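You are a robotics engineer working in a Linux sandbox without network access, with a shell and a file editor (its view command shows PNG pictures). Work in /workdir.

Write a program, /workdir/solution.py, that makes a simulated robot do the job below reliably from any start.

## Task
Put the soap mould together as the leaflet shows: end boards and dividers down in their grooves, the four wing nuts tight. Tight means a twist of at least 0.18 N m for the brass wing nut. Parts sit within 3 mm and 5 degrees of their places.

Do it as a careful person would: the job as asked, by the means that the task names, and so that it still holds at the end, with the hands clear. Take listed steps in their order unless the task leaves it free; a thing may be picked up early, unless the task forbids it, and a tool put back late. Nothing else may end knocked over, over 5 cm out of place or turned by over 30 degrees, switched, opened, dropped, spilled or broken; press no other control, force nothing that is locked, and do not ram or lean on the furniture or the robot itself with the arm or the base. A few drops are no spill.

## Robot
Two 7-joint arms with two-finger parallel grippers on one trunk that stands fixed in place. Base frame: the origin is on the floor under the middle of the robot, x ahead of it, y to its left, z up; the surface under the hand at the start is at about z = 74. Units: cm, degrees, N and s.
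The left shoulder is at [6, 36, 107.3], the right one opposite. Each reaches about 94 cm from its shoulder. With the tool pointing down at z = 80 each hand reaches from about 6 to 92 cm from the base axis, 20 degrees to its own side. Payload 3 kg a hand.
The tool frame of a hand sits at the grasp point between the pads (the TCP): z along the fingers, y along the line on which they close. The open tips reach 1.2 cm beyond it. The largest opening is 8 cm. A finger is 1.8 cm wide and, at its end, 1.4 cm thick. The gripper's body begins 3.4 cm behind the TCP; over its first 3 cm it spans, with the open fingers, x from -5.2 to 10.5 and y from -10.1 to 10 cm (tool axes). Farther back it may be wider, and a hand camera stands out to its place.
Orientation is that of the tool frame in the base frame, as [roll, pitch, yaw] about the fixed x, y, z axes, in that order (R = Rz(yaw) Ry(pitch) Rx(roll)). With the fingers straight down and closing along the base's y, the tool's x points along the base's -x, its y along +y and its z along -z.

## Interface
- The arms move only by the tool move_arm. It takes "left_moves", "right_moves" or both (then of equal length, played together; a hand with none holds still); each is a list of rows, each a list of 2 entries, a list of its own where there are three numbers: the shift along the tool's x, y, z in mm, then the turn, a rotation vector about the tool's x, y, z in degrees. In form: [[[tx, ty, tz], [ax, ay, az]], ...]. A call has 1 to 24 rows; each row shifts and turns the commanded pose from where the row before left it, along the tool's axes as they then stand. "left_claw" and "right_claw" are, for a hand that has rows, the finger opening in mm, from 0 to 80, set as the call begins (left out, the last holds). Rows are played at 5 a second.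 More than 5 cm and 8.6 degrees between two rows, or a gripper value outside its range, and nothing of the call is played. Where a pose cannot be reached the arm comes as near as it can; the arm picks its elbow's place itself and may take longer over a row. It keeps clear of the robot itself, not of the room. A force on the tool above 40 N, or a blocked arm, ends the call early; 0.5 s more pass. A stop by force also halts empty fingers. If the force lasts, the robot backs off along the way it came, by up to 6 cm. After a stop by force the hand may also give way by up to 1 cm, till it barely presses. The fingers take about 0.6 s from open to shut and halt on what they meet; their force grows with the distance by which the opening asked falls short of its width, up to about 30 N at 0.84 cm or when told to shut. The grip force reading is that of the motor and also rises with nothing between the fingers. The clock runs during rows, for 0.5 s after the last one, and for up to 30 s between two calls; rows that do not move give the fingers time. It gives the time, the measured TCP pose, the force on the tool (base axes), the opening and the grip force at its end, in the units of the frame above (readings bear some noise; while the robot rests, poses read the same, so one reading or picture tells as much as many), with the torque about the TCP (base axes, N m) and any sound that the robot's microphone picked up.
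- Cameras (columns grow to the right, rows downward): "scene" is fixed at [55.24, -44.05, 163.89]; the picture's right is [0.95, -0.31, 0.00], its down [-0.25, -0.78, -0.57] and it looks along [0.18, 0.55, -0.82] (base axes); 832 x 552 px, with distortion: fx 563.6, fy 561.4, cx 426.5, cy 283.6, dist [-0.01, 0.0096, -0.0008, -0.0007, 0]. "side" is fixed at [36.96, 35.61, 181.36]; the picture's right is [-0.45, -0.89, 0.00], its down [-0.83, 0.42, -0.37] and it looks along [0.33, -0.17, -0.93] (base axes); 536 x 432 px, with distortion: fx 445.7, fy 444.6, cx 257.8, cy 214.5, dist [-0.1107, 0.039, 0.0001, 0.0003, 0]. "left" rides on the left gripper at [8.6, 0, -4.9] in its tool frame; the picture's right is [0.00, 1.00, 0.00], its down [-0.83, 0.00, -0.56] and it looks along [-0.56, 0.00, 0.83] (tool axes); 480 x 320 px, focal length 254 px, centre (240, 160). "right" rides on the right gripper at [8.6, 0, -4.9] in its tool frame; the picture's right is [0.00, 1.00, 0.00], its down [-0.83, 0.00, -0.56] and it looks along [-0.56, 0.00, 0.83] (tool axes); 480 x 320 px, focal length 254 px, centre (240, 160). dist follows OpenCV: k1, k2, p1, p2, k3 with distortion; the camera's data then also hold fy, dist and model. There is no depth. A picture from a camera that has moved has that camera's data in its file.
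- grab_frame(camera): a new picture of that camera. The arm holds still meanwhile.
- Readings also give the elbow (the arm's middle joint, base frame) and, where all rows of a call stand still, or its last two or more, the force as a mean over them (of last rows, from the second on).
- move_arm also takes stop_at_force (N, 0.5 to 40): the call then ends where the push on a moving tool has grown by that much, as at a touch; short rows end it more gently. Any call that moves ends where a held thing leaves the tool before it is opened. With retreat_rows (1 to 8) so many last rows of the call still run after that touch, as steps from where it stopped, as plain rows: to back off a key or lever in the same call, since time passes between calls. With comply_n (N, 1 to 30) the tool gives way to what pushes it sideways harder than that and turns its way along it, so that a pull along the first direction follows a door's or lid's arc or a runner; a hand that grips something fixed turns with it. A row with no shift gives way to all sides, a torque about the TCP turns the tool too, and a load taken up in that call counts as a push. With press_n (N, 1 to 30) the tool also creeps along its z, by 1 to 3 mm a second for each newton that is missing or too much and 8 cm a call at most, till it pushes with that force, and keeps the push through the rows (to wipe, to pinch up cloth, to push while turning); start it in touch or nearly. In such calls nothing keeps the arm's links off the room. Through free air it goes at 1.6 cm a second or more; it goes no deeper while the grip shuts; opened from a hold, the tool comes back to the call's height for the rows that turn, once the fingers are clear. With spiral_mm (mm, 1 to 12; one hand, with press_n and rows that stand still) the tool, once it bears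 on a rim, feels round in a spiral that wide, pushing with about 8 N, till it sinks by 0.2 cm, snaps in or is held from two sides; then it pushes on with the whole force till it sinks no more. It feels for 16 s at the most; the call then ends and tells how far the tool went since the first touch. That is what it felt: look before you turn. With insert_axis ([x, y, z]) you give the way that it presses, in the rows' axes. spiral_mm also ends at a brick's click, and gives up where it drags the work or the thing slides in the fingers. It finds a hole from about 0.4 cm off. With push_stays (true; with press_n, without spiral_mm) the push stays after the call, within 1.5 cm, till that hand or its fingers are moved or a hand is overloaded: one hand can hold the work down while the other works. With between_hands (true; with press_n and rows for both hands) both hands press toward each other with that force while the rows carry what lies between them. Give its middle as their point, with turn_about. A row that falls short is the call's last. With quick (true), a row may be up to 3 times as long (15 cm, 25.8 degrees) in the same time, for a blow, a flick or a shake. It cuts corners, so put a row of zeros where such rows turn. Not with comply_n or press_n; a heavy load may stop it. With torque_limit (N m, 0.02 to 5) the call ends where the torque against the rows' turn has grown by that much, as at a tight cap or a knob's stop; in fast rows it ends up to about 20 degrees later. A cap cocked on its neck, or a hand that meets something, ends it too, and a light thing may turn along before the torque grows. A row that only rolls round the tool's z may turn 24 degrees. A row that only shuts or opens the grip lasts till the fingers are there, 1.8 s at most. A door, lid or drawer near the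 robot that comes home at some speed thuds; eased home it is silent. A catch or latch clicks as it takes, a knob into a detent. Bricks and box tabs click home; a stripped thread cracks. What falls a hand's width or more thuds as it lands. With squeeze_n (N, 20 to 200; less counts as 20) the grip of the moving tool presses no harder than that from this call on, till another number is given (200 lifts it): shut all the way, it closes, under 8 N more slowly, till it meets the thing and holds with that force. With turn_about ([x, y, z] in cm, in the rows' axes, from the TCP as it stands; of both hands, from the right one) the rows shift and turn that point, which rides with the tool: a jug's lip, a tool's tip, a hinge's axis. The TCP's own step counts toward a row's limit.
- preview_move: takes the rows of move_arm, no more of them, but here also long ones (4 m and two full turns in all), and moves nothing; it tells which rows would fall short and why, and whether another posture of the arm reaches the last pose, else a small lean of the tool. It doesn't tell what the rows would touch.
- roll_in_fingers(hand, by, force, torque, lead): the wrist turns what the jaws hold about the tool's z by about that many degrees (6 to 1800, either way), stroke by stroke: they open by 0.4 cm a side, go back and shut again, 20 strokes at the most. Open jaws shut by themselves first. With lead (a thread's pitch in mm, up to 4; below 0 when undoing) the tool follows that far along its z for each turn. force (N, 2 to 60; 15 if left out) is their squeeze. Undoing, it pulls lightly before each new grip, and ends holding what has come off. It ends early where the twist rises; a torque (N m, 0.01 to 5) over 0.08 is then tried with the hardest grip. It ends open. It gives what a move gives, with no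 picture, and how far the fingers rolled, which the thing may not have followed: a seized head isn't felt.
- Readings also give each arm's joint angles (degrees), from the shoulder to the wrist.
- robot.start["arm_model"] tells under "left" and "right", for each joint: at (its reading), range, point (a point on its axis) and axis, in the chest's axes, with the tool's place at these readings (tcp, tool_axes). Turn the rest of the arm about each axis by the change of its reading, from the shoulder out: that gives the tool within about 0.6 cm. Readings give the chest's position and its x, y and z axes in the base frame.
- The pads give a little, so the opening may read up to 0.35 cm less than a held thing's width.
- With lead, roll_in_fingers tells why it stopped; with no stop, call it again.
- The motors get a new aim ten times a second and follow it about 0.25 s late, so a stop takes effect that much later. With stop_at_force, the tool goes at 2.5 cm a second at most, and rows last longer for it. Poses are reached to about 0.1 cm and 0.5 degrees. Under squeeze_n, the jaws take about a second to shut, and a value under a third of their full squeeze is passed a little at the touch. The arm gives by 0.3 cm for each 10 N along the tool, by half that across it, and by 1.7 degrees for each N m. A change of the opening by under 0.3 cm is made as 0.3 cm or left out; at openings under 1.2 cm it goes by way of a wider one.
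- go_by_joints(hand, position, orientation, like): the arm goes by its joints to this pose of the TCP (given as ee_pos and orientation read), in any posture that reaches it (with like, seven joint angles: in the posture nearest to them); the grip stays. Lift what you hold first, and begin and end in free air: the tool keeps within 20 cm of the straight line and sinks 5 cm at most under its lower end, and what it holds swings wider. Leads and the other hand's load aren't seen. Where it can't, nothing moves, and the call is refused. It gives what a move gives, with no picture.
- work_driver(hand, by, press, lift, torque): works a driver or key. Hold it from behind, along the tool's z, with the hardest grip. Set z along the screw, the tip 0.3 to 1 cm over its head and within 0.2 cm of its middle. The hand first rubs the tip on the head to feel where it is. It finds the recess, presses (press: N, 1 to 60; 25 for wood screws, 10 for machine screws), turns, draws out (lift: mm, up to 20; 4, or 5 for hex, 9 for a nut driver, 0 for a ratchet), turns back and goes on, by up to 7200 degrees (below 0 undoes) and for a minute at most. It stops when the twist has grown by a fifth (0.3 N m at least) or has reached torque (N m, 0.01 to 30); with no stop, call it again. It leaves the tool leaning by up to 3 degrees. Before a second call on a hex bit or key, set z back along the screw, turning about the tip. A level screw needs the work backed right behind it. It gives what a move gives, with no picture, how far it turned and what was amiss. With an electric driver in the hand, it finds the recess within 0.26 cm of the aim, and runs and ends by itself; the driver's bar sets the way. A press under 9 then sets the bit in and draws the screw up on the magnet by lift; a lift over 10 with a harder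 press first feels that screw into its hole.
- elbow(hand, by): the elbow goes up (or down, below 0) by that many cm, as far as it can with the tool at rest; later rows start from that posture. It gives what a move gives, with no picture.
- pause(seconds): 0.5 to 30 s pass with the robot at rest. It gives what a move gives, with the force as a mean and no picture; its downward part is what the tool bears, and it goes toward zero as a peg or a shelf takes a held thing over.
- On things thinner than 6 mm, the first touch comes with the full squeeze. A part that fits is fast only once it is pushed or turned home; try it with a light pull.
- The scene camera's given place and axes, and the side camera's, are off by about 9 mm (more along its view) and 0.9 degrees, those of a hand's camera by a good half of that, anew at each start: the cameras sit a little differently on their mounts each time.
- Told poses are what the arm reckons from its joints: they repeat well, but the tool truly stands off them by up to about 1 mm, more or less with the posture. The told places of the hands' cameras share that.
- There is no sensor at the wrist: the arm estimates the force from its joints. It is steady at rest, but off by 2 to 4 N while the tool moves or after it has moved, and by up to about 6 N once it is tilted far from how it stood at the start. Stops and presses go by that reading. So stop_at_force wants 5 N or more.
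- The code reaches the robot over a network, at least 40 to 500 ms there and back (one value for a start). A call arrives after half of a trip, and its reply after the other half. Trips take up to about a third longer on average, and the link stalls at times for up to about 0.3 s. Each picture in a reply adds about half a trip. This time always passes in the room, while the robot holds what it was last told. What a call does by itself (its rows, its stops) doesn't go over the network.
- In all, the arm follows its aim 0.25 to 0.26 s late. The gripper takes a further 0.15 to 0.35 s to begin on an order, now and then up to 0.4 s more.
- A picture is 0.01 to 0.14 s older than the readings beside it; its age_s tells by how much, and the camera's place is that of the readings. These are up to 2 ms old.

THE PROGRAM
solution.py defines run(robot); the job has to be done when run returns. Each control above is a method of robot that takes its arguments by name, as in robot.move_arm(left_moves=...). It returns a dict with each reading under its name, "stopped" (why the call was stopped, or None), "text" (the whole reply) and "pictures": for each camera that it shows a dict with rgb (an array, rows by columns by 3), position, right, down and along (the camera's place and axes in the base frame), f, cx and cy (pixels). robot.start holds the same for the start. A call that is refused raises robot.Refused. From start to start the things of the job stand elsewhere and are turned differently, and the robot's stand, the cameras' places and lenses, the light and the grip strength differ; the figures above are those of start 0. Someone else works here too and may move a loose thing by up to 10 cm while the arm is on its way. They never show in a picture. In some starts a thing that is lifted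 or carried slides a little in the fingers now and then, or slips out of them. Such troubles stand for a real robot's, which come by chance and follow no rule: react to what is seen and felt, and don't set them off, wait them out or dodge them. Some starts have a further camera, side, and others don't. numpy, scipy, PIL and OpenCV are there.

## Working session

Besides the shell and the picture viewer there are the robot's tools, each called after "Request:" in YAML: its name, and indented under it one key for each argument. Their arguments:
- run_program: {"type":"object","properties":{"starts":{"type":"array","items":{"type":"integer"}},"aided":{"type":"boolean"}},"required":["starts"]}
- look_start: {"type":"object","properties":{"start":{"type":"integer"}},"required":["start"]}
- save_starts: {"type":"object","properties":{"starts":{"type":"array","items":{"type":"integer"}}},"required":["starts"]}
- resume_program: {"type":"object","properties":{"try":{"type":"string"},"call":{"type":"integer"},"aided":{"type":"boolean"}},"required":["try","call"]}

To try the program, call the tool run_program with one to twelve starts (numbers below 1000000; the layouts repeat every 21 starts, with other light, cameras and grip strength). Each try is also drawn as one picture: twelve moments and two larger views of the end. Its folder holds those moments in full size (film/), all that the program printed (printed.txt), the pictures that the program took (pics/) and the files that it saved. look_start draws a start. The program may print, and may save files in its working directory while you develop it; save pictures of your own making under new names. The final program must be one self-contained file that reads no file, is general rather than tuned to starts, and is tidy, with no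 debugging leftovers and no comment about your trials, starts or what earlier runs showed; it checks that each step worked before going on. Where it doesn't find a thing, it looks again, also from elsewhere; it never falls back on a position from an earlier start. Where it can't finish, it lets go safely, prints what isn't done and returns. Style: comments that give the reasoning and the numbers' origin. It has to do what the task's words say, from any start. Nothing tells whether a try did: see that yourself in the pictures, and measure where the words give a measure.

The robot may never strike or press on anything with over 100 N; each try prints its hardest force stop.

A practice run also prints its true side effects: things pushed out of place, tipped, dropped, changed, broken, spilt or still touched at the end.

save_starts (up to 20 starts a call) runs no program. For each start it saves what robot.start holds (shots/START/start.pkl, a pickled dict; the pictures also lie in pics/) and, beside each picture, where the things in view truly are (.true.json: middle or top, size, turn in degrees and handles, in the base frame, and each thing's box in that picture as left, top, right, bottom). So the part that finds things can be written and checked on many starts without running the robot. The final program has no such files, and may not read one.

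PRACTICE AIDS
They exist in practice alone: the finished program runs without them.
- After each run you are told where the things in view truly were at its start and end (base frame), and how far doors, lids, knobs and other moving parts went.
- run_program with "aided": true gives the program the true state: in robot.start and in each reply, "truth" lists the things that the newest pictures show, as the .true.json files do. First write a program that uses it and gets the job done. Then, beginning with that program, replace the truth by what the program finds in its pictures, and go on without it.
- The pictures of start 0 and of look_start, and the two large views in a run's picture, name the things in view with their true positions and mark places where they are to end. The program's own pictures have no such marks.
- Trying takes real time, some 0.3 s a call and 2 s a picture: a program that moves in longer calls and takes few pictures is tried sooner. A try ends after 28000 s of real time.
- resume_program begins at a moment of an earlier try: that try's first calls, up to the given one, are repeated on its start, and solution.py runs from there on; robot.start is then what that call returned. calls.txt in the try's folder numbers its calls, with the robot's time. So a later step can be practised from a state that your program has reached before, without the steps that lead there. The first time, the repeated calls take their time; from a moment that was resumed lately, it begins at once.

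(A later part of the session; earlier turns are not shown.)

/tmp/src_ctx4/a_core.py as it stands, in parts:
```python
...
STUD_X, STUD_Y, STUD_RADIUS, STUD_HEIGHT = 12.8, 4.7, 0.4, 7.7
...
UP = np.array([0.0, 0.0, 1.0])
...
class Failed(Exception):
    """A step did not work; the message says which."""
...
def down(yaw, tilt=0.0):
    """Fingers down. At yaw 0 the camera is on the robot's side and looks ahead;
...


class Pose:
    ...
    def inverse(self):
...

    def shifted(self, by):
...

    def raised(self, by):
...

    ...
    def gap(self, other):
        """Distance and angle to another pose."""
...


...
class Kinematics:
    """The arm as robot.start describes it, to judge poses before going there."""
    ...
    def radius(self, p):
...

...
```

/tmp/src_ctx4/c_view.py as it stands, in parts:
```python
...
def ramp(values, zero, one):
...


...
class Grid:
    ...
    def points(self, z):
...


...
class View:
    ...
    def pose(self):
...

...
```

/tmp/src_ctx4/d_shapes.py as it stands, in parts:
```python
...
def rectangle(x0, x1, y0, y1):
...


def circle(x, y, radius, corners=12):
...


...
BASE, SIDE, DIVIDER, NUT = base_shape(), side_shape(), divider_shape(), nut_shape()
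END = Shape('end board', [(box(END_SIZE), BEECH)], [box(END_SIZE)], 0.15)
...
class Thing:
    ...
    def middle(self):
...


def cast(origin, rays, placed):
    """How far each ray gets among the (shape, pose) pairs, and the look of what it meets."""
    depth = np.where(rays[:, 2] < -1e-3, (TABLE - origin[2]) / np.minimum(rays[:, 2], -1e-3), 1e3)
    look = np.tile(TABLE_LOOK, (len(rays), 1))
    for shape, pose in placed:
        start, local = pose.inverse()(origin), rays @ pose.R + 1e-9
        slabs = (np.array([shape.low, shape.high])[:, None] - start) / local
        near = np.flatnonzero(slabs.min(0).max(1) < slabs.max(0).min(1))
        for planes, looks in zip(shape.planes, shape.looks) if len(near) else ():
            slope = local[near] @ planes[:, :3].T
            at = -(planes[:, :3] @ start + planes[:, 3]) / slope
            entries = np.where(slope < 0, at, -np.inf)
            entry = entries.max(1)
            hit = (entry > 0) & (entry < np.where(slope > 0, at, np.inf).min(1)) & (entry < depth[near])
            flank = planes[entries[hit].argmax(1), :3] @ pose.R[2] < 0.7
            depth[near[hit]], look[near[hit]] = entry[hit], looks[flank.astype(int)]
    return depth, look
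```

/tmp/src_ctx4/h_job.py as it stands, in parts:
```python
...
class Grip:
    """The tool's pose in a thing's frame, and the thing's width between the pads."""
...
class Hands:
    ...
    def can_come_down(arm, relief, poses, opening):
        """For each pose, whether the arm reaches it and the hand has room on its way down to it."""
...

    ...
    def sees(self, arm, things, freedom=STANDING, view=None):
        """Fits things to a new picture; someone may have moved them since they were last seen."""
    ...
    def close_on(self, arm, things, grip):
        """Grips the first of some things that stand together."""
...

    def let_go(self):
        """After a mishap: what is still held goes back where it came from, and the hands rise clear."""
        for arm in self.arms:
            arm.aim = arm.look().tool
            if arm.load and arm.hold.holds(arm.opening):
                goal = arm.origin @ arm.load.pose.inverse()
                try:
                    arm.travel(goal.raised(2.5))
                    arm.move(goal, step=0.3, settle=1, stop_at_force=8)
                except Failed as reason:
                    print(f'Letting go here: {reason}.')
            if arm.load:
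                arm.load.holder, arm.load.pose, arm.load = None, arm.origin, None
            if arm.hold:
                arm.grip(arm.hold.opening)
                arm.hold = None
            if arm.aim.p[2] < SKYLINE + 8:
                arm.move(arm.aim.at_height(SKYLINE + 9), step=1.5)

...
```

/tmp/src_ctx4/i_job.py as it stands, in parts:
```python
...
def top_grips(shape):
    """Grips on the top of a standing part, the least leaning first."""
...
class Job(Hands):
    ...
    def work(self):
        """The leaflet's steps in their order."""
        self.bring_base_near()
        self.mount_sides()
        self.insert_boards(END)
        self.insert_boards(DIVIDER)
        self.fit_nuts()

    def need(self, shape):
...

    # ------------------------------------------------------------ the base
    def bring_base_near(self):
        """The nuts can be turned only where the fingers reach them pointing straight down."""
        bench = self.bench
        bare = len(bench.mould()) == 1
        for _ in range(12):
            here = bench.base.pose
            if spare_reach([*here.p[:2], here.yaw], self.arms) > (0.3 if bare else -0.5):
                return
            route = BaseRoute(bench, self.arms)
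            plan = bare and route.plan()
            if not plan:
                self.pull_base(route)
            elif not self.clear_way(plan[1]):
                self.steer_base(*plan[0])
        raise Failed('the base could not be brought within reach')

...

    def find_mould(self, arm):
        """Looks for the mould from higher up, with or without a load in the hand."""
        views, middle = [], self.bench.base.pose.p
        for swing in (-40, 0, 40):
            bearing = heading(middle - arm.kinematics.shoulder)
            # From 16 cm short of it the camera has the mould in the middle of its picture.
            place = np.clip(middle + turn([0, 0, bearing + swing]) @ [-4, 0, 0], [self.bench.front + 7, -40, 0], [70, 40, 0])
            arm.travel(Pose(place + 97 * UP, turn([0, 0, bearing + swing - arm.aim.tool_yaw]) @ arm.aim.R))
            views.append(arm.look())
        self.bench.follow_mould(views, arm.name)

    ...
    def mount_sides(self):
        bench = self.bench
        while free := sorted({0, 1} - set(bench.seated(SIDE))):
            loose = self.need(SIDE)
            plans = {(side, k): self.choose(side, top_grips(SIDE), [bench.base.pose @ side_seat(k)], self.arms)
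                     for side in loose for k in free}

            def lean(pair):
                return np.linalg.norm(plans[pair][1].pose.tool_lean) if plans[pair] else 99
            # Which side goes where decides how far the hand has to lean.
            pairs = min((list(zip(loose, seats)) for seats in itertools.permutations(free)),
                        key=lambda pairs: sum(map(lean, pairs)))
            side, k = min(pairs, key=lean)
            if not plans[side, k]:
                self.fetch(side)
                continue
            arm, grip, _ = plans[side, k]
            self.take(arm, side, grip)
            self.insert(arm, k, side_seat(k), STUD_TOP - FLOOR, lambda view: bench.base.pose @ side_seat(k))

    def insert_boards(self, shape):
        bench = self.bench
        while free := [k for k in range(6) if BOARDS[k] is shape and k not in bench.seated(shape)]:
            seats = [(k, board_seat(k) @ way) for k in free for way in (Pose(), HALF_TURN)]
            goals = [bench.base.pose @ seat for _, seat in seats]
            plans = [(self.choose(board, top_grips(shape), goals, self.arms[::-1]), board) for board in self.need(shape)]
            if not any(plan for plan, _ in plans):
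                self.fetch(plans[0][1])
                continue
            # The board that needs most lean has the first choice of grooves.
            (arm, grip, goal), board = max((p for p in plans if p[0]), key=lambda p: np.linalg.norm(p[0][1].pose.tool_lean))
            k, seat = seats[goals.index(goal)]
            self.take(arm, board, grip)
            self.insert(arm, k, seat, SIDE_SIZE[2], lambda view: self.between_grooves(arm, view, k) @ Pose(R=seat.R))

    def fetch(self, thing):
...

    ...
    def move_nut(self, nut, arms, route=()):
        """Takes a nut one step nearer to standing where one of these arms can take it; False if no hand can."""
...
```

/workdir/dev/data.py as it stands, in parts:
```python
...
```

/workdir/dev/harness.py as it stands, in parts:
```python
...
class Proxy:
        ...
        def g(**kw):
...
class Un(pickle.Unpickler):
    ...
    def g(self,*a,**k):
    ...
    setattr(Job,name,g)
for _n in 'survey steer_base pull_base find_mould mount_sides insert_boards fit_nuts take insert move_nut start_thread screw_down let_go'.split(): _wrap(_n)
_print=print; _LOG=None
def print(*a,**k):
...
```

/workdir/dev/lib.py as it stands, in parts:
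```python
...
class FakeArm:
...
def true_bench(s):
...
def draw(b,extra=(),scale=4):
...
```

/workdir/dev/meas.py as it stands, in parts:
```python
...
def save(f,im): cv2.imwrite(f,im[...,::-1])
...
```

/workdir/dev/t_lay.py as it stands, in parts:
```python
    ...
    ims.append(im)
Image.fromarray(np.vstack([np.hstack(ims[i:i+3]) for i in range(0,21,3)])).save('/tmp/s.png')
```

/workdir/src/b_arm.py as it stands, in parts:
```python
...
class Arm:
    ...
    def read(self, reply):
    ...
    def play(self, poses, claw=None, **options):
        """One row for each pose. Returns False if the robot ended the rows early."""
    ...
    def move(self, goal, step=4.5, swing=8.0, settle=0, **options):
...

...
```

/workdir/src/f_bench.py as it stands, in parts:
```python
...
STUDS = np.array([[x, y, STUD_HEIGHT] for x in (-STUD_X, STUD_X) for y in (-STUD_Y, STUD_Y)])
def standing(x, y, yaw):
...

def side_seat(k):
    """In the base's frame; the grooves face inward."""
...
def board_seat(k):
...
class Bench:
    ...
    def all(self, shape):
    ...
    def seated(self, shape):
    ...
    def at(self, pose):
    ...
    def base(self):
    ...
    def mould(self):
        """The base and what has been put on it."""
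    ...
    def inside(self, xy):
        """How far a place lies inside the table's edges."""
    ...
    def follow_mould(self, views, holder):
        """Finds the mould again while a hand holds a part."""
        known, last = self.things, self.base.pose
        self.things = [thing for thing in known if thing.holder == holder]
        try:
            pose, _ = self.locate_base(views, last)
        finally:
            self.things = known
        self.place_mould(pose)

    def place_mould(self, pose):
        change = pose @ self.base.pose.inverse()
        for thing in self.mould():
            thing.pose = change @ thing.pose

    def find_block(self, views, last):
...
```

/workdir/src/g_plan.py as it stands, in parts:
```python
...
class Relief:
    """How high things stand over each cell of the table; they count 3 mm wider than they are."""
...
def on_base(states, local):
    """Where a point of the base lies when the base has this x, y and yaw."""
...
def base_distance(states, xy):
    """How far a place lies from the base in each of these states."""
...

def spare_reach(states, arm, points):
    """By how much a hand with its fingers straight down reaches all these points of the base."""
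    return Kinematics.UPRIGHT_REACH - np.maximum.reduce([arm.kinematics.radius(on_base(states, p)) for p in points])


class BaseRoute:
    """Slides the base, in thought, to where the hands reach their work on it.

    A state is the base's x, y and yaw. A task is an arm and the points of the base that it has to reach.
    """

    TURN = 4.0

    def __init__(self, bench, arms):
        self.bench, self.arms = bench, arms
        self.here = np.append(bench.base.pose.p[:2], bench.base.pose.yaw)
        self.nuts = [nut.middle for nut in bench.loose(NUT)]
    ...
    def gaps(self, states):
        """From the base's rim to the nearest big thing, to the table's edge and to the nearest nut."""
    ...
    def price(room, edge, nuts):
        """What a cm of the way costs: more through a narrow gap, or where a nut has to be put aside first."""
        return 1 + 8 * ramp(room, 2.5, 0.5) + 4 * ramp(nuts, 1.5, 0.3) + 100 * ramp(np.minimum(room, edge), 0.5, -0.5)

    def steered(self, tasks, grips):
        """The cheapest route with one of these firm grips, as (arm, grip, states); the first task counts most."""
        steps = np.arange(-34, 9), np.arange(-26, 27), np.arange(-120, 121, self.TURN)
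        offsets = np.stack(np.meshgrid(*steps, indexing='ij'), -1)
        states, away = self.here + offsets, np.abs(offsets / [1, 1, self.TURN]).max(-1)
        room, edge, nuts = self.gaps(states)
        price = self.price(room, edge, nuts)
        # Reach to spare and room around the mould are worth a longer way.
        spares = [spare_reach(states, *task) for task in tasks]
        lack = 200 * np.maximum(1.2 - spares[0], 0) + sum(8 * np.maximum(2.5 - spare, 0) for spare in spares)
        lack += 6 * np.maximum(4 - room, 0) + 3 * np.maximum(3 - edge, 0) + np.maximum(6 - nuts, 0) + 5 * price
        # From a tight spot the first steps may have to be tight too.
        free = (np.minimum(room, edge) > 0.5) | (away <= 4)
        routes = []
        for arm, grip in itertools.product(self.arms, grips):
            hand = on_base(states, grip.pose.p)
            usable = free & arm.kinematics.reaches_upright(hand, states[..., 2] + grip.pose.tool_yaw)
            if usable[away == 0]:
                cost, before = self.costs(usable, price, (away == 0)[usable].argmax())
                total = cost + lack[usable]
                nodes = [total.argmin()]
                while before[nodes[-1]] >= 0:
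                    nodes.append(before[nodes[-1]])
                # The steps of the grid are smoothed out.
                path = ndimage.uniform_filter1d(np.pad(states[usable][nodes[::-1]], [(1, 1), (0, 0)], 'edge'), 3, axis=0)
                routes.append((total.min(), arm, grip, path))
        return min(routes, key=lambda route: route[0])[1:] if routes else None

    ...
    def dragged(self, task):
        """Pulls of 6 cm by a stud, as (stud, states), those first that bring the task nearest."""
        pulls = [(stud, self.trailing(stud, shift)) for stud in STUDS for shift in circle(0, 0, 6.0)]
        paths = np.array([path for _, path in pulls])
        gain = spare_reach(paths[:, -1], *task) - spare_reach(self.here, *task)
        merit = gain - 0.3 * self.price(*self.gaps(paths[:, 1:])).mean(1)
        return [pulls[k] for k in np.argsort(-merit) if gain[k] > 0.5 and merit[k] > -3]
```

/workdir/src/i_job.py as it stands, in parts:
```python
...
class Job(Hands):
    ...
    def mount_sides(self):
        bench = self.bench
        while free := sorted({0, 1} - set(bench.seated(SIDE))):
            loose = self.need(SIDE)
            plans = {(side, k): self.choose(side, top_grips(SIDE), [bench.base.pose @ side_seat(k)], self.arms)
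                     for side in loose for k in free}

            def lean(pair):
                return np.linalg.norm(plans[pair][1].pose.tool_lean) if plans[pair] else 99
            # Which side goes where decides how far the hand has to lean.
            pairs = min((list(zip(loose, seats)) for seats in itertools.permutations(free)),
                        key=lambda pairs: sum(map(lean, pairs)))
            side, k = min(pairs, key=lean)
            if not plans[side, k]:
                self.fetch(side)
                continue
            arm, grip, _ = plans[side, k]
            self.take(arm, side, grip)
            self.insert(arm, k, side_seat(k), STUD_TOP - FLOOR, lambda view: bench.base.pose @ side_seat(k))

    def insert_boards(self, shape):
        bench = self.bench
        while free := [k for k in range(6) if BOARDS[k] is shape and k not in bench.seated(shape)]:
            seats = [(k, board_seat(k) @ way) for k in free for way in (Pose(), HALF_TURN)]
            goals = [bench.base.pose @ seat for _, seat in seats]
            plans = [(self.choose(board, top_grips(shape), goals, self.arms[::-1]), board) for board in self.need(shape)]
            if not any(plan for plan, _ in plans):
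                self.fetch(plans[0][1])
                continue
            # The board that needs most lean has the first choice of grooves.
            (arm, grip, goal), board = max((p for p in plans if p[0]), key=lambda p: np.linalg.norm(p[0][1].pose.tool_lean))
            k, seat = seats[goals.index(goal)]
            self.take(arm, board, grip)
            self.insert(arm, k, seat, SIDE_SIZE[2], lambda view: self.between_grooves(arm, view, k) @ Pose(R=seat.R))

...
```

```bash
cd /workdir && python3 - <<'E'
s=open('src/g_plan.py').read()
s=s.replace('''def spare_reach(states, arm, points):
    """By how much a hand with its fingers straight down reaches all these points of the base."""
    return Kinematics.UPRIGHT_REACH - np.maximum.reduce([arm.kinematics.radius(on_base(states, p)) for p in points])
''','''def spare_reach(states, task):
    """By how much the hands, with their fingers straight down, reach all their points."""
    return Kinematics.UPRIGHT_REACH - np.maximum.reduce([arm.kinematics.radius(on_base(states, p)) for arm, p in task])
''')
s=s.replace("A task is an arm and the points of the base that it has to reach.","A task lists pairs of an arm and a point of the base for it to reach.")
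s=s.replace("spare_reach(states, *task)","spare_reach(states, task)").replace("spare_reach(paths[:, -1], *task) - spare_reach(self.here, *task)","spare_reach(paths[:, -1], task) - spare_reach(self.here, task)")
open('src/g_plan.py','w').write(s)

s=open('src/i_job.py').read()
a=s.index("    def bring_base_near(self):"); b=s.index("    def find_mould(self, arm):")
s=s[:a]+'''    def bring_base_near(self, shape):
        """Slides the base till the hands reach the places for these parts.

        The sides stand on the left, the boards on the right, and the nuts lie mostly on the left.
        """
        bench = self.bench
        sides = [(self.left, side_seat(k).p) for k in (0, 1)]
        boards = [(self.right, board_seat(k).p) for k in (0, 5)]
        studs = [(self.left, stud) for stud in STUDS]
        task = {SIDE: sides + boards, NUT: studs}.get(shape, boards)
        for _ in range(9):
            route = BaseRoute(bench, self.arms)
            # The first side makes a firm handle to steer by, so its seat alone has to be reached.
            handles = [Grip(side_seat(k) @ grip.pose, grip.width, 0.4)
                       for k in bench.seated(SIDE) for grip in top_grips(SIDE)[:2]]
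            if not handles:
                task = [max(sides, key=lambda pair: spare_reach(route.here, [pair]))]
            if spare_reach(route.here, task) > (0.0 if handles else 1.0):
                return
            arm, grip, states = handles and route.steered([task, studs], handles) or self.plan_drag(route, task)
            if not self.clear_way(states):
                self.slide_base(arm, grip, states)
        raise Failed('the base could not be brought within reach')

    def plan_drag(self, route, task):
        relief, sides = Relief(self.bench, [self.bench.base]), self.bench.seated(SIDE)
        for stud, states in route.dragged(task):
            grips = [Grip(Pose(stud - 0.6 * UP, down(yaw, tilt)), 2 * STUD_RADIUS, 0.7)
                     for tilt in (0, 15, 30) for yaw in range(0, 360, 30) if int(stud[1] > 0) not in sides]
            for grip, arm in itertools.product(grips, self.arms):
                if self.can_come_down(arm, relief, [standing(*state) @ grip.pose for state in states[::4]], grip.opening).all():
                    return arm, grip, states
        raise Failed('no hand can move the base')

    def clear_way(self, states):
        """Puts aside a nut that the base would run into or end beside; False if no hand can take such a nut."""
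        for nut in self.bench.loose(NUT):
            distances = base_distance(states, nut.middle)
            if (distances.min() < 3.0 or distances[-1] < 6.0) and self.move_nut(nut, states):
                return True
        return False

    def slide_base(self, arm, grip, states):
        bench = self.bench
        self.close_on(arm, bench.mould(), grip)
        # The route holds only if no one has moved the base meanwhile.
        if (np.array(bench.base.pose.gap(standing(*states[0]))) < [1.0, 4.0]).all():
            for first in range(1, len(states), 8):
                arrived = arm.play([standing(*state) @ grip.pose for state in states[first:first + 8]])
                led = arm.pose @ grip.pose.inverse()
                bench.place_mould(standing(*led.p[:2], led.yaw))
                if not (arrived and self.sees(arm, bench.mould())) or (np.array(bench.base.pose.gap(led)) > [1.5, 6.0]).any():
                    break
        arm.grip(grip.opening)
        arm.hold = None
        arm.move(arm.aim.raised(8), step=2.5)
        if not self.sees(arm, bench.mould()):
            self.find_mould(arm)

'''+s[b:]
s=s.replace("        self.bring_base_near()\n        self.mount_sides()","        self.mount_sides()")
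s=s.replace('''            loose = self.need(SIDE)
''','''            self.bring_base_near(SIDE)
            loose = self.need(SIDE)
''')
s=s.replace('''            seats = [(k, board_seat(k) @ way) for k in free''','''            self.bring_base_near(shape)
            seats = [(k, board_seat(k) @ way) for k in free''')
open('src/i_job.py','w').write(s)
E
cat > dev/t_route.py <<'E'
from lib import *
arms=[FakeArm('left'),FakeArm('right')]; ims=[]
R=np.c_[rectangle(-15,15,-6.6,6.6),np.zeros(4)]
class J(Job):
    def __init__(s,b): s.bench=b; s.arms=s.left,s.right=arms; s.tight=set(); s.ex=[]
    def slide_base(s,arm,grip,st):
        print('   slide',arm.name,grip.width,np.linalg.norm(grip.pose.tool_lean).round(),len(st),st[0].round(1),st[-1].round(1),[g.min().round(1) for g in BaseRoute(s.bench,arms).gaps(st)])
        s.ex+=[(standing(*x)(R),(150,200,150)) for x in st[::3]]; s.bench.place_mould(standing(*st[-1]))
    def clear_way(s,st):
        print('   nuts',[(d.min().round(1),d[-1].round(1)) for d in (base_distance(st,n.middle) for n in s.bench.loose(NUT)) if d.min()<3 or d[-1]<6])
    def take(s,arm,t,g): s.t=t; print('   take',arm.name,np.linalg.norm(g.pose.tool_lean).round())
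    def insert(s,arm,k,seat,*a): s.t.seat=k; s.t.pose=s.bench.base.pose@seat
for s in map(int,sys.argv[1:]) if sys.argv[1:] else range(21):
    j=J(true_bench(s)); t0=time.time(); print(s); im0=draw(j.bench,[],3)
    try:
        j.mount_sides(); j.insert_boards(END); j.insert_boards(DIVIDER); j.bring_base_near(NUT)
    except Failed as e: print('   FAILED',e)
    print('   t',round(time.time()-t0,1))
    im=draw(j.bench,j.ex,3)//2+im0//2; cv2.putText(im,str(s),(3,15),0,.5,(255,255,255)); ims.append(im)
ims+=[ims[0]*0]*3
Image.fromarray(np.vstack([np.hstack(ims[i:i+3]) for i in range(0,len(ims)-3,3)])).save('/tmp/s.png')
E
cd dev && python3 t_route.py 2>&1 | sed 's/np.float64//g' | awk '/take/{printf "%s", " " $2 $3; next} {printf "\n%s", $0}'
```

```text
0 left0.0
   nuts []
   slide left 2.4 0.0 16 [ 69.6  13.1 -40. ] [ 59.6   9.1 -88. ] [(2.0), (1.0), (5.9)] left0.0 right0.0 right0.0 right0.0 right0.0 right0.0 right0.0
   t 1.6
1 left0.0 left0.0 right5.0 right0.0 right0.0 right0.0 right0.0 right0.0
   t 0.7
2 left0.0
   nuts []
   slide left 2.4 0.0 23 [68.7 16.4  9. ] [61.7  4.4 89. ] [(4.8), (0.8), (2.2)] left0.0 right0.0 right0.0 right0.0 right0.0 right0.0 right0.0
   t 1.5
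3
   nuts [((4.2), (4.2))]
   slide left 0.8 30.0 9 [77.4 -6.5 27. ] [74.6 -5.3 39.6] [(5.9), (2.4), (2.3)] left0.0
   nuts [((2.8), (2.8))]
   slide left 2.4 0.0 15 [74.6 -5.3 39.6] [64.6 -7.3 87.6] [(3.0), (0.9), (0.9)] left0.0 right0.0 right0.0 right0.0 right0.0 right0.0 right0.0
   nuts [((0.0), (0.0))]
   slide left 2.4 0.0 17 [64.6 -7.3 87.6] [64.6  6.7 87.6] [(4.2), (1.0), (-1.9)]
   t 4.3
4 left0.0
   nuts []
   slide left 0.8 15.0 9 [75.2  5.7 15. ] [70.2  2.5 16.3] [(3.6), (2.5), (8.0)]
   nuts []
   slide left 2.4 0.0 20 [70.2  2.5 16.3] [62.2  2.5 84.3] [(3.6), (2.4), (2.9)] left0.0 right0.0 right0.0 right0.0 right0.0 right0.0 right0.0
   t 2.6
5 left15.0
   nuts [((3.4), (4.0))]
   slide left 2.4 0.0 22 [78.8  3.8 17. ] [63.8  2.8 89. ] [(9.7), (0.5), (1.5)] left0.0 right0.0 right0.0 right0.0 right0.0 right0.0 right0.0
   t 2.1
6
   nuts []
   slide left 0.8 0.0 9 [85.4  9.  -4. ] [79.8 10.1  0.8] [(4.6), (8.3), (5.7)] left0.0
   nuts []
   slide left 2.4 0.0 27 [79.8 10.1  0.8] [63.8  4.1 88.8] [(1.3), (0.5), (1.6)] left0.0 right0.0 right0.0 right0.0 right0.0 right0.0 right0.0
   t 1.7
7 left0.0
   nuts [((2.7), (6.3))]
   slide left 2.4 0.0 15 [73.   7.9 92. ] [62.   4.9 92. ] [(4.2), (3.7), (0.8)] left0.0 right0.0 right0.0 right0.0 right0.0 right0.0 right0.0
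   t 1.6
8
   nuts [((4.6), (4.6))]
   slide left 0.8 0.0 9 [89.  12.7 94. ] [ 85.3  16.4 100.9] [(4.8), (20.0), (2.7)]
   nuts [((0.2), (0.2))]
   slide left 0.8 0.0 9 [ 85.3  16.4 100.9] [ 81.2  20.2 106.5] [(7.0), (19.2), (-1.7)] left0.0
   nuts [((3.1), (3.5)), ((0.2), (24.6))]
   slide left 2.4 0.0 32 [ 81.2  20.2 106.5] [59.2 -1.8 90.5] [(2.5), (1.0), (-1.7)] left0.0 right0.0 right0.0 right0.0 right0.0 right0.0 right0.0
   t 2.9
9
   nuts [((5.8), (5.8))]
   slide left 0.8 0.0 9 [  81.7    8.3 -176. ] [  75.9    9.  -172.8] [(4.2), (8.8), (3.6)] left0.0
   nuts [((0.0), (2.4)), ((0.0), (0.0))]
   slide left 2.4 0.0 25 [  75.9    9.  -172.8] [ 61.9   4.  -92.8] [(8.8), (0.8), (-1.9)] left0.0 right0.0 right0.0 right0.0 right0.0 right0.0 right0.0
   t 2.0
10 left0.0
   nuts []
   slide left 2.4 0.0 18 [ 76.8  13.6 -92. ] [ 61.8   3.6 -92. ] [(2.6), (3.3), (1.6)] left0.0 right0.0 right0.0 right0.0 right0.0 right0.0 right0.0
   t 1.5
11 left0.0
   nuts [((3.2), (3.2))]
   slide left 2.4 0.0 13 [ 75.   1. -90.] [  65.   -4. -118.] [(2.6), (0.7), (1.3)] left0.0 right0.0 right0.0 right0.0 right0.0 right0.0 right0.0
   t 2.2
12 left0.0
   nuts [((2.6), (5.5))]
   slide left 2.4 0.0 28 [  77.4    4.  -166. ] [  60.4    9.  -266. ] [(2.2), (0.9), (0.7)] left0.0 right0.0 right0.0 right0.0 right0.0 right0.0 right0.0
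   t 1.8
13 left0.0
   nuts [((5.8), (5.8)), ((3.3), (4.0))]
   slide left 2.4 0.0 34 [ 73.   -4.9 174. ] [ 59.    0.1 270. ] [(3.9), (1.0), (1.4)] left0.0 right0.0 right0.0 right0.0 right0.0 right0.0 right0.0
   t 2.0
14 left0.0
   nuts []
   slide left 2.4 0.0 23 [  76.7    3.2 -179. ] [ 62.7   2.2 -99. ] [(5.6), (1.3), (1.5)] left25.0 right0.0 right0.0 right0.0 right0.0 right0.0 right0.0
   t 2.1
15 left0.0
   nuts []
   slide left 2.4 0.0 17 [ 73.8   2.2 -31. ] [ 61.8   4.2 -87. ] [(3.9), (3.2), (7.7)] left0.0 right0.0 right0.0 right0.0 right0.0 right0.0 right0.0
   t 1.6
16 left0.0
   nuts [((3.7), (3.7))]
   slide left 2.4 0.0 14 [76.2  2.7 10. ] [ 68.2  -0.3 -34. ] [(3.6), (0.7), (1.8)] left0.0 right0.0 right0.0 right0.0 right0.0 right0.0 right0.0
   nuts [((3.1), (3.4)), ((3.3), (3.4)), ((3.5), (4.4))]
   slide left 2.4 0.0 23 [ 68.2  -0.3 -34. ] [  69.2    8.7 -114. ] [(2.4), (0.7), (1.2)]
   t 2.6
17 left0.0
   nuts [((0.0), (0.0)), ((0.4), (1.0))]
   slide left 2.4 0.0 15 [ 75.   -4.5 -90. ] [  63.     1.5 -102. ] [(5.4), (2.0), (-1.9)] left0.0 right0.0 right0.0 right0.0 right0.0 right0.0 right0.0
   t 1.8
18 left0.0
   nuts [((3.8), (5.3))]
   slide left 2.4 0.0 23 [  70.5    8.5 -172. ] [ 61.5   2.5 -92. ] [(4.0), (1.5), (1.9)]
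   FAILED no hand can bring the side to its place
   t 1.3
19 left0.0 left20.0 right0.0 right0.0 right0.0 right0.0 right0.0 right0.0
   t 1.0
20 left0.0
   nuts []
   slide left 2.4 0.0 23 [73.9 -5.5  6. ] [61.9  2.5 86. ] [(3.0), (2.4), (1.9)] left0.0 right0.0 right0.0 right0.0 right0.0 right0.0 right0.0
   t 1.9
```

```bash
cd /workdir && python3 - <<'E'
s=open('src/g_plan.py').read()
old=s[s.index("        spares = [spare_reach(states, task)"):s.index("        # From a tight spot")]
s=s.replace(old,'''        lack = sum(weight * np.maximum(1.0 - spare, 0) + 6 * np.maximum(3.0 - spare, 0)
                   for weight, spare in zip((200, 60), (spare_reach(states, task) for task in tasks)))
        lack += 6 * np.maximum(4 - room, 0) + 8 * np.maximum(3 - edge, 0) + np.maximum(6 - nuts, 0) + 5 * price
''')
s=s.replace("4 * ramp(nuts, 1.5, 0.3)","2 * ramp(nuts, 1.5, 0.3)")
open('src/g_plan.py','w').write(s)

s=open('src/f_bench.py').read()
s=s.replace('''        self.place_mould(pose)

    def place_mould(self, pose):
        change = pose @ self.base.pose.inverse()
        for thing in self.mould():
            thing.pose = change @ thing.pose
''','''        place_together(self.mould(), pose)
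''')
open('src/f_bench.py','w').write(s)
s=open('src/d_shapes.py').read()
s=s.replace('''def cast(origin''','''def place_together(things, pose):
    """Gives the first thing this pose; the others keep their places on it."""
    change = pose @ things[0].pose.inverse()
    for thing in things:
        thing.pose = change @ thing.pose


def cast(origin''')
open('src/d_shapes.py','w').write(s)

s=open('src/i_job.py').read()
a=s.index("    def slide_base(self"); b=s.index("    def find_mould(self, arm):")
s=s[:a]+s[b:]
s=s.replace('''            if not self.clear_way(states):
                self.slide_base(arm, grip, states)
''','''            if not self.clear_way(states) and not self.slide(arm, bench.mould(), grip, [standing(*s) for s in states]):
                self.find_mould(arm)
''')
s=s.replace('''                self.fetch(side)
''','''                self.fetch_side(side)
''')
s=s.replace('''    def insert_boards(self, shape):''','''    def fetch_side(self, side):
        """Slides a side nearer by one end, where no hand can lift it by its middle."""
        bench, arm = self.bench, self.left
        relief, rim = Relief(bench, [side]), side.pose(SIDE.points)
        shifts = np.insert(np.r_[circle(0, 0, 10.0), circle(0, 0, 5.0)], 2, 0, axis=1)
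        grips = [Grip(grip.pose.shifted([x, 0, 0]), grip.width) for grip in top_grips(SIDE) for x in (0, 6, -6, 11, -11)]
        for shift in sorted(shifts, key=lambda shift: arm.kinematics.radius(side.pose.p + shift))[:9]:
            way = np.linspace(0, 1, 11)[:, None] * shift
            swept = rim + way[2:, None]
            if relief.at(relief.room, swept).min() > 0.3 and bench.inside(swept[-1]).min() > 0:
                for grip in grips:
                    if self.can_come_down(arm, relief, [side.pose.shifted(by) @ grip.pose for by in way[::5]], grip.opening).all():
                        if not self.slide(arm, [side], grip, [side.pose.shifted(by) for by in way]):
                            raise Failed('the side did not follow the hand')
                        return
        raise Failed('no hand can bring the side to its place')

    def insert_boards(self, shape):''')
open('src/i_job.py','w').write(s)

s=open('src/h_job.py').read()
s=s.replace('''    def let_go(self):''','''    def slide(self, arm, things, grip, poses):
        """Leads the first of some things along the table through these poses; True if they are then seen."""
        self.close_on(arm, things, grip)
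        # The route holds only if no one has moved them meanwhile.
        if (np.array(things[0].pose.gap(poses[0])) < [1.0, 4.0]).all():
            for first in range(1, len(poses), 8):
                arrived = arm.play([pose @ grip.pose for pose in poses[first:first + 8]])
                led = arm.pose @ grip.pose.inverse()
                place_together(things, standing(*led.p[:2], led.yaw))
                if not (arrived and self.sees(arm, things)) or (np.array(things[0].pose.gap(led)) > [1.5, 6.0]).any():
                    break
        arm.grip(grip.opening)
        arm.hold = None
        arm.move(arm.aim.raised(8), step=2.5)
        return self.sees(arm, things)

    def let_go(self):''')
open('src/h_job.py','w').write(s)
s=open('dev/t_route.py').read()
s=s.replace('''    def slide_base(s,arm,grip,st):
''','''    def slide(s,arm,things,grip,poses):
        if things[0].shape is SIDE:
            print('   fetch',grip.pose.p,np.linalg.norm(grip.pose.tool_lean).round(),poses[-1].p-poses[0].p); place_together(things,poses[-1]); return True
        st=np.array([[*p.p[:2],p.yaw] for p in poses])
''').replace("s.bench.place_mould(standing(*st[-1]))","place_together(things,poses[-1]); return True")
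open('dev/t_route.py','w').write(s)
E
sed -i "s/survey steer_base pull_base find_mould/survey slide find_mould/" dev/harness.py
cd dev && python3 t_route.py 2>&1 | sed 's/np.float64//g; s/right0.0//g' | grep -v "nuts \[\]\|^   t " | awk '/take/{printf "%s", " " $2 $3; next} {printf "\n%s", $0}' | sed 's/right0.0//g; s/  */ /g'
```

```text
0 left0.0
 slide left 2.4 0.0 16 [ 69.6 13.1 -40. ] [ 59.6 9.1 -88. ] [(2.0), (1.0), (5.9)] left0.0 
1 left0.0 left0.0 right5.0 
2 left0.0
 slide left 2.4 0.0 23 [68.7 16.4 9. ] [61.7 4.4 89. ] [(4.8), (0.8), (2.2)] left0.0 
3
 nuts [((4.2), (4.2))]
 slide left 0.8 30.0 9 [77.4 -6.5 27. ] [74.6 -5.3 39.6] [(5.9), (2.4), (2.3)] left0.0
 nuts [((0.0), (0.0)), ((0.0), (6.9))]
 slide left 2.4 0.0 17 [74.6 -5.3 39.6] [64.6 3.7 87.6] [(5.4), (1.0), (-1.9)] left0.0 
4 left0.0
 slide left 0.8 15.0 9 [75.2 5.7 15. ] [70.2 2.5 16.3] [(3.6), (2.5), (8.0)]
 slide left 2.4 0.0 21 [70.2 2.5 16.3] [61.2 3.5 88.3] [(3.6), (2.4), (2.9)] left0.0 
5 left15.0
 nuts [((3.0), (3.0)), ((5.4), (5.8))]
 slide left 2.4 0.0 21 [78.8 3.8 17. ] [63.8 3.8 89. ] [(9.7), (0.5), (1.1)] left0.0 
6
 slide left 0.8 0.0 9 [85.4 9. -4. ] [79.8 10.1 0.8] [(4.6), (8.3), (5.7)] left0.0
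 slide left 2.4 0.0 27 [79.8 10.1 0.8] [63.8 4.1 88.8] [(1.3), (0.5), (1.6)] left0.0 
7 left0.0
 nuts [((2.7), (6.3))]
 slide left 2.4 0.0 14 [73. 7.9 92. ] [62. 4.9 92. ] [(4.2), (3.7), (0.8)] left0.0 
8
 nuts [((4.6), (4.6))]
 slide left 0.8 0.0 9 [89. 12.7 94. ] [ 85.3 16.4 100.9] [(4.8), (20.0), (2.7)]
 nuts [((0.2), (0.2))]
 slide left 0.8 0.0 9 [ 85.3 16.4 100.9] [ 81.2 20.2 106.5] [(7.0), (19.2), (-1.7)] left0.0
 nuts [((0.0), (0.0)), ((3.5), (5.4)), ((0.2), (18.7))]
 slide left 2.4 0.0 25 [ 81.2 20.2 106.5] [62.2 3.2 86.5] [(6.4), (3.3), (-1.9)] left0.0 
9
 nuts [((5.8), (5.8))]
 slide left 0.8 0.0 9 [ 81.7 8.3 -176. ] [ 75.9 9. -172.8] [(4.2), (8.8), (3.6)] left0.0
 nuts [((0.1), (2.4)), ((0.0), (0.0))]
 slide left 2.4 0.0 24 [ 75.9 9. -172.8] [ 61.9 4. -92.8] [(8.8), (0.9), (-1.9)] left0.0 
10 left0.0
 slide left 2.4 0.0 18 [ 76.8 13.6 -92. ] [ 61.8 3.6 -92. ] [(2.6), (3.3), (1.6)] left0.0 
11 left0.0
 nuts [((0.0), (0.0))]
 slide left 2.4 0.0 16 [ 75. 1. -90.] [ 62. 4. -90.] [(2.8), (4.0), (-1.9)] left0.0 
12 left0.0
 nuts [((2.6), (5.1))]
 slide left 2.4 0.0 27 [ 77.4 4. -166. ] [61.4 9. 98. ] [(2.2), (0.9), (0.7)] left0.0 
13 left0.0
 nuts [((3.8), (3.8)), ((3.0), (3.0))]
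 slide left 2.4 0.0 36 [ 73. -4.9 174. ] [ 60. 2.1 -90. ] [(3.9), (1.0), (1.1)] left0.0 
14 left0.0
 slide left 2.4 0.0 25 [ 76.7 3.2 -179. ] [ 61.7 4.2 -91. ] [(5.1), (1.3), (1.5)] left25.0 
15 left0.0
 slide left 2.4 0.0 18 [ 73.8 2.2 -31. ] [ 61.8 4.2 -91. ] [(3.9), (3.6), (6.9)] left0.0 
16 left0.0
 nuts [((0.0), (0.0))]
 slide left 2.4 0.0 27 [76.2 2.7 10. ] [61.2 7.7 90. ] [(2.4), (0.7), (-1.9)] left0.0 
17 left0.0
 nuts [((0.0), (0.0)), ((0.0), (0.0))]
 slide left 2.4 0.0 16 [ 75. -4.5 -90. ] [ 62. 3.5 -94. ] [(5.4), (3.0), (-1.9)] left0.0 
18 left0.0
 nuts [((2.7), (4.6))]
 slide left 2.4 0.0 23 [ 70.5 8.5 -172. ] [ 61.5 3.5 -92. ] [(4.0), (1.0), (0.8)]
 fetch [6. 0. 4.502] 0.0 [-8.66 -5. 0. ] left0.0 right10.0 right5.0 right5.0 right5.0 right5.0 right5.0
19 left0.0 left20.0 
20 left0.0
 slide left 2.4 0.0 23 [73.9 -5.5 6. ] [61.9 3.5 86. ] [(3.0), (2.4), (1.9)] left0.0 
```

View /tmp/s.png

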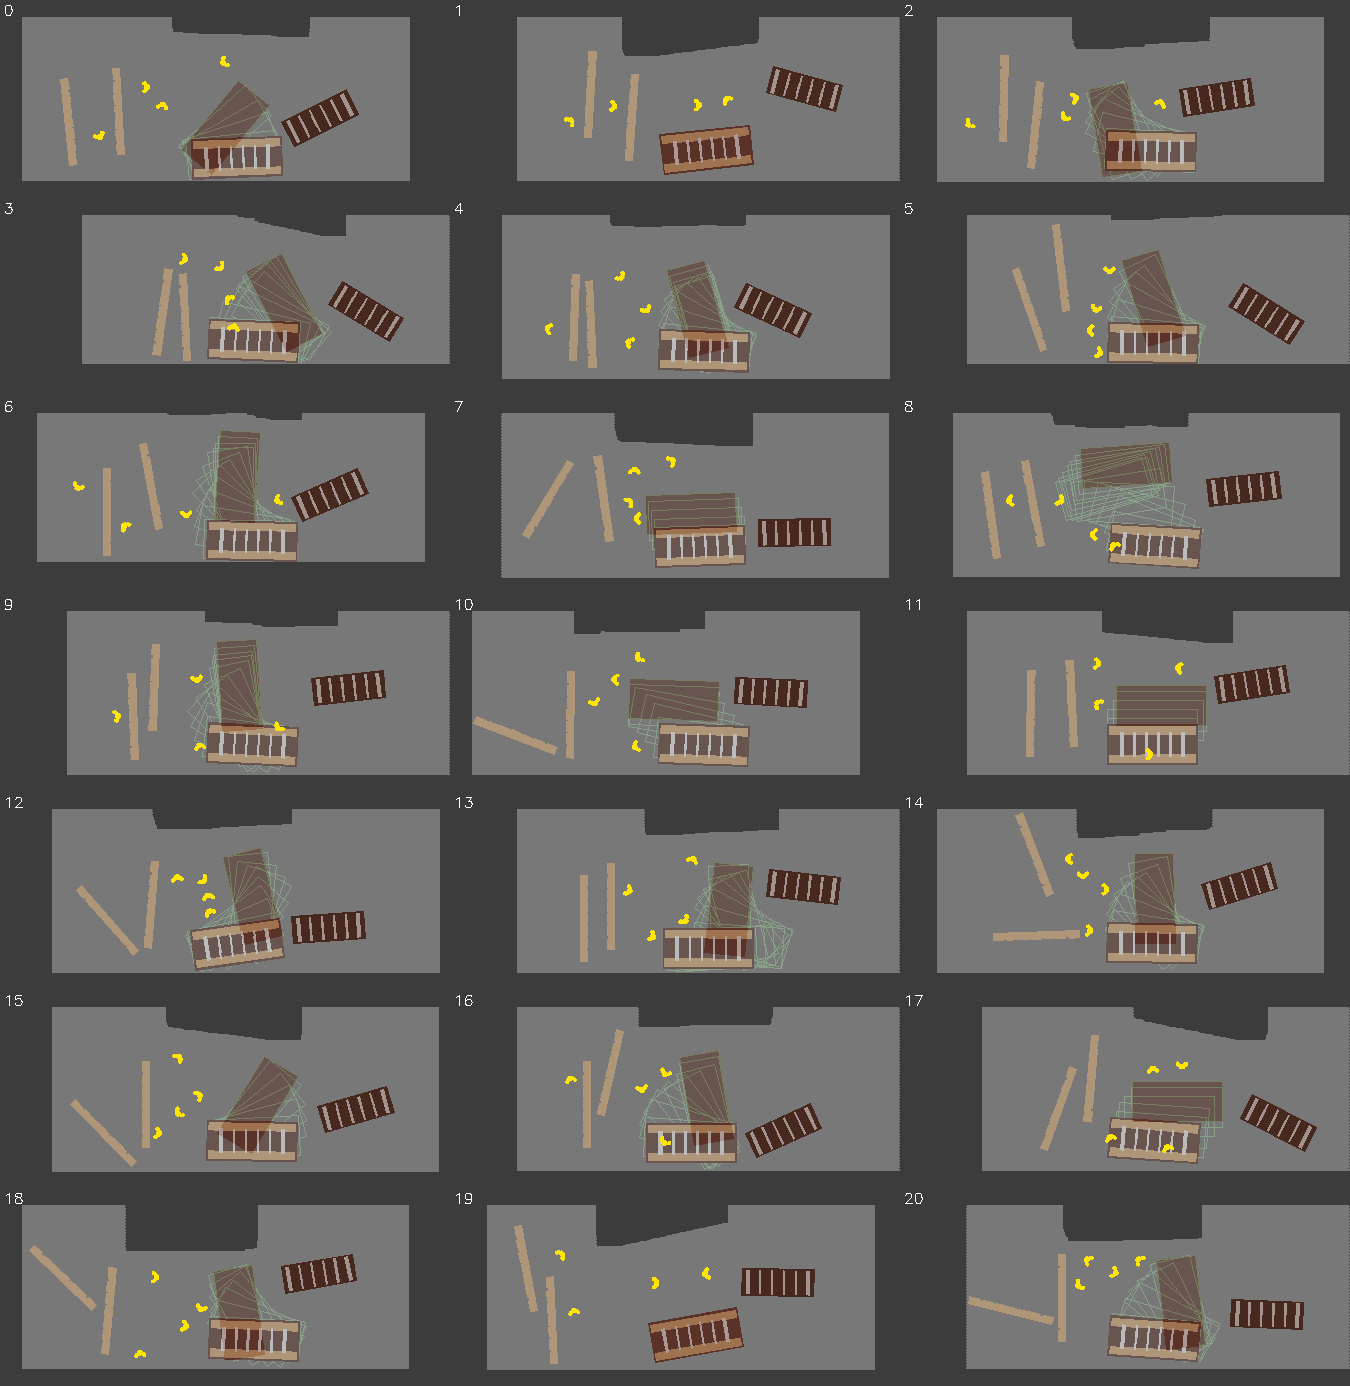

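```bash
cd /workdir && grep -n "== screw_down\|twist\|Looking again" runs/031_start0/log.txt runs/031_start4/log.txt | cut -d: -f1,3 | sed 's/runs.031_//; s/.log.txt//' | awk '{ if ($0 ~ /twist/ && $0 ~ /True/) {n++} else { if (n) printf "  (%d free)\n", n; n=0; print substr($0,1,110) } }' | head -90
```

```text
start0:Looking again
start0:Looking again
start0:Looking again
start0:== screw_down 394 t=577.0 ['left', 0]
  (8 free)
start0:    twist -0.02 178.60000000000002 False
start0:    twist -0.09999999999999999 8.6999127334931 False
start0:    twist 0.0 4.000000000000021 False
start0:    twist -0.020000000000000004 3.3998254668532653 False
start0:    twist 0.13 3.200174533146729 False
start0:    twist 0.15 2.1999999999999886 False
start0:    twist 0.07999999999999999 2.4000000000000092 False
start0:Looking again
start0:== screw_down 501 t=795.6 ['left', 0]
start0:    twist 0.22999999999999998 28.700349066293462 False
start0:    twist 0.26000000000000006 1.1998254668532802 False
start0:    twist -0.039999999999999925 1.1999999999999993 False
start0:    twist 0.0 1.0000872665069167 False
start0:    twist -0.35000000000000003 2.799912733493077 False
start0:    twist 0.38999999999999996 1.7999999992025266 False
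start0:    twist 0.4 15.000000000000004 False
start0:Looking again
start0:Looking again
start0:Looking again
start0:Looking again
start0:Looking again
start0:Looking again
start4:Looking again
start4:== screw_down 365 t=552.4 ['left', 0]
  (10 free)
start4:    twist 0.05 47.49973819994764 False
start4:    twist -0.039999999999999994 9.000000000000004 False
start4:    twist -0.010000000000000009 6.499999999999972 False
start4:    twist 0.06999999999999999 3.0000000000000178 False
start4:    twist -0.06999999999999998 3.000087266506899 False
start4:Looking again
start4:== screw_down 472 t=778.4 ['left', 0]
start4:    twist 0.14 27.099999999999994 False
start4:    twist 0.01 4.8999999999999915 False
start4:    twist 0.1 1.8000000000000185 False
start4:    twist 0.12000000000000001 2.699912733360158 False
start4:    twist 0.04 0.9000000000000341 False
start4:    twist -0.05 2.2001745331466935 False
start4:    twist 0.23 1.900174533146739 False
start4:    twist 0.24 2.8999999999999844 False
start4:    twist -0.01999999999999999 1.4998254665874526 False
start4:    twist 0.08 1.9000872669056577 False
start4:    twist 0.03 2.3000000000000114 False
start4:    twist 0.16 3.3999999999999844 False
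start4:    twist 0.16000000000000003 1.4996509326432417 False
start4:    twist -0.18 1.799999999999983 False
start4:    twist 0.46 2.5992145954567576 False
start4:Looking again
start4:== screw_down 591 t=976.4 ['left', 0]
start4:    twist 0.18 27.2000872665069 False
start4:    twist 0.21 0.9999127334930904 False
start4:    twist 0.09 1.099912733493099 False
start4:    twist -0.21 1.8999999999999773 False
start4:    twist 0.07999999999999999 4.9999127333601905 False
start4:    twist 0.010000000000000009 1.9999127330943338 False
start4:    twist -0.12 2.4997381995489008 False
start4:    twist 0.29 1.4001745339442095 False
start4:    twist -0.009999999999999995 2.0998254660557762 False
start4:    twist 0.25 1.3999999999999915 False
start4:    twist -0.039999999999999994 1.4997381987514018 False
start4:    twist 0.16 3.099738197555155 False
start4:    twist 0.19 1.2000000000000028 False
start4:    twist -0.09 1.6999999999999886 False
start4:    twist 0.18 2.40000000000002 False
start4:Looking again
start4:Looking again
start4:Looking again
start4:== screw_down 992 t=1746.9 ['left', 0]
start4:    twist -0.04000000000000001 28.99991273349309 False
start4:    twist 0.06 1.9000000000000057 False
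start4:    twist 0.03 5.09999999999998 False
start4:    twist 0.21000000000000002 1.7999127333602019 False
start4:    twist 0.45999999999999996 0.899738199548878 False
start4:    twist 0.52 14.100174534741669 False
start4:Looking again
start4:== screw_down 1125 t=1968.5 ['left', 1]
  (9 free)
start4:    twist 0.06 82.69982546685327 False
start4:    twist 0.010000000000000009 6.200174533146736 False
start4:    twist 0.06999999999999999 5.900000000000006 False
start4:    twist 0.09999999999999999 2.9999127334931117 False
start4:    twist -0.32 3.3000000000000007 False
start4:    twist 0.17 3.0000000000000213 False
start4:Looking again
start4:== screw_down 1232 t=2192.0 ['left', 1]
```

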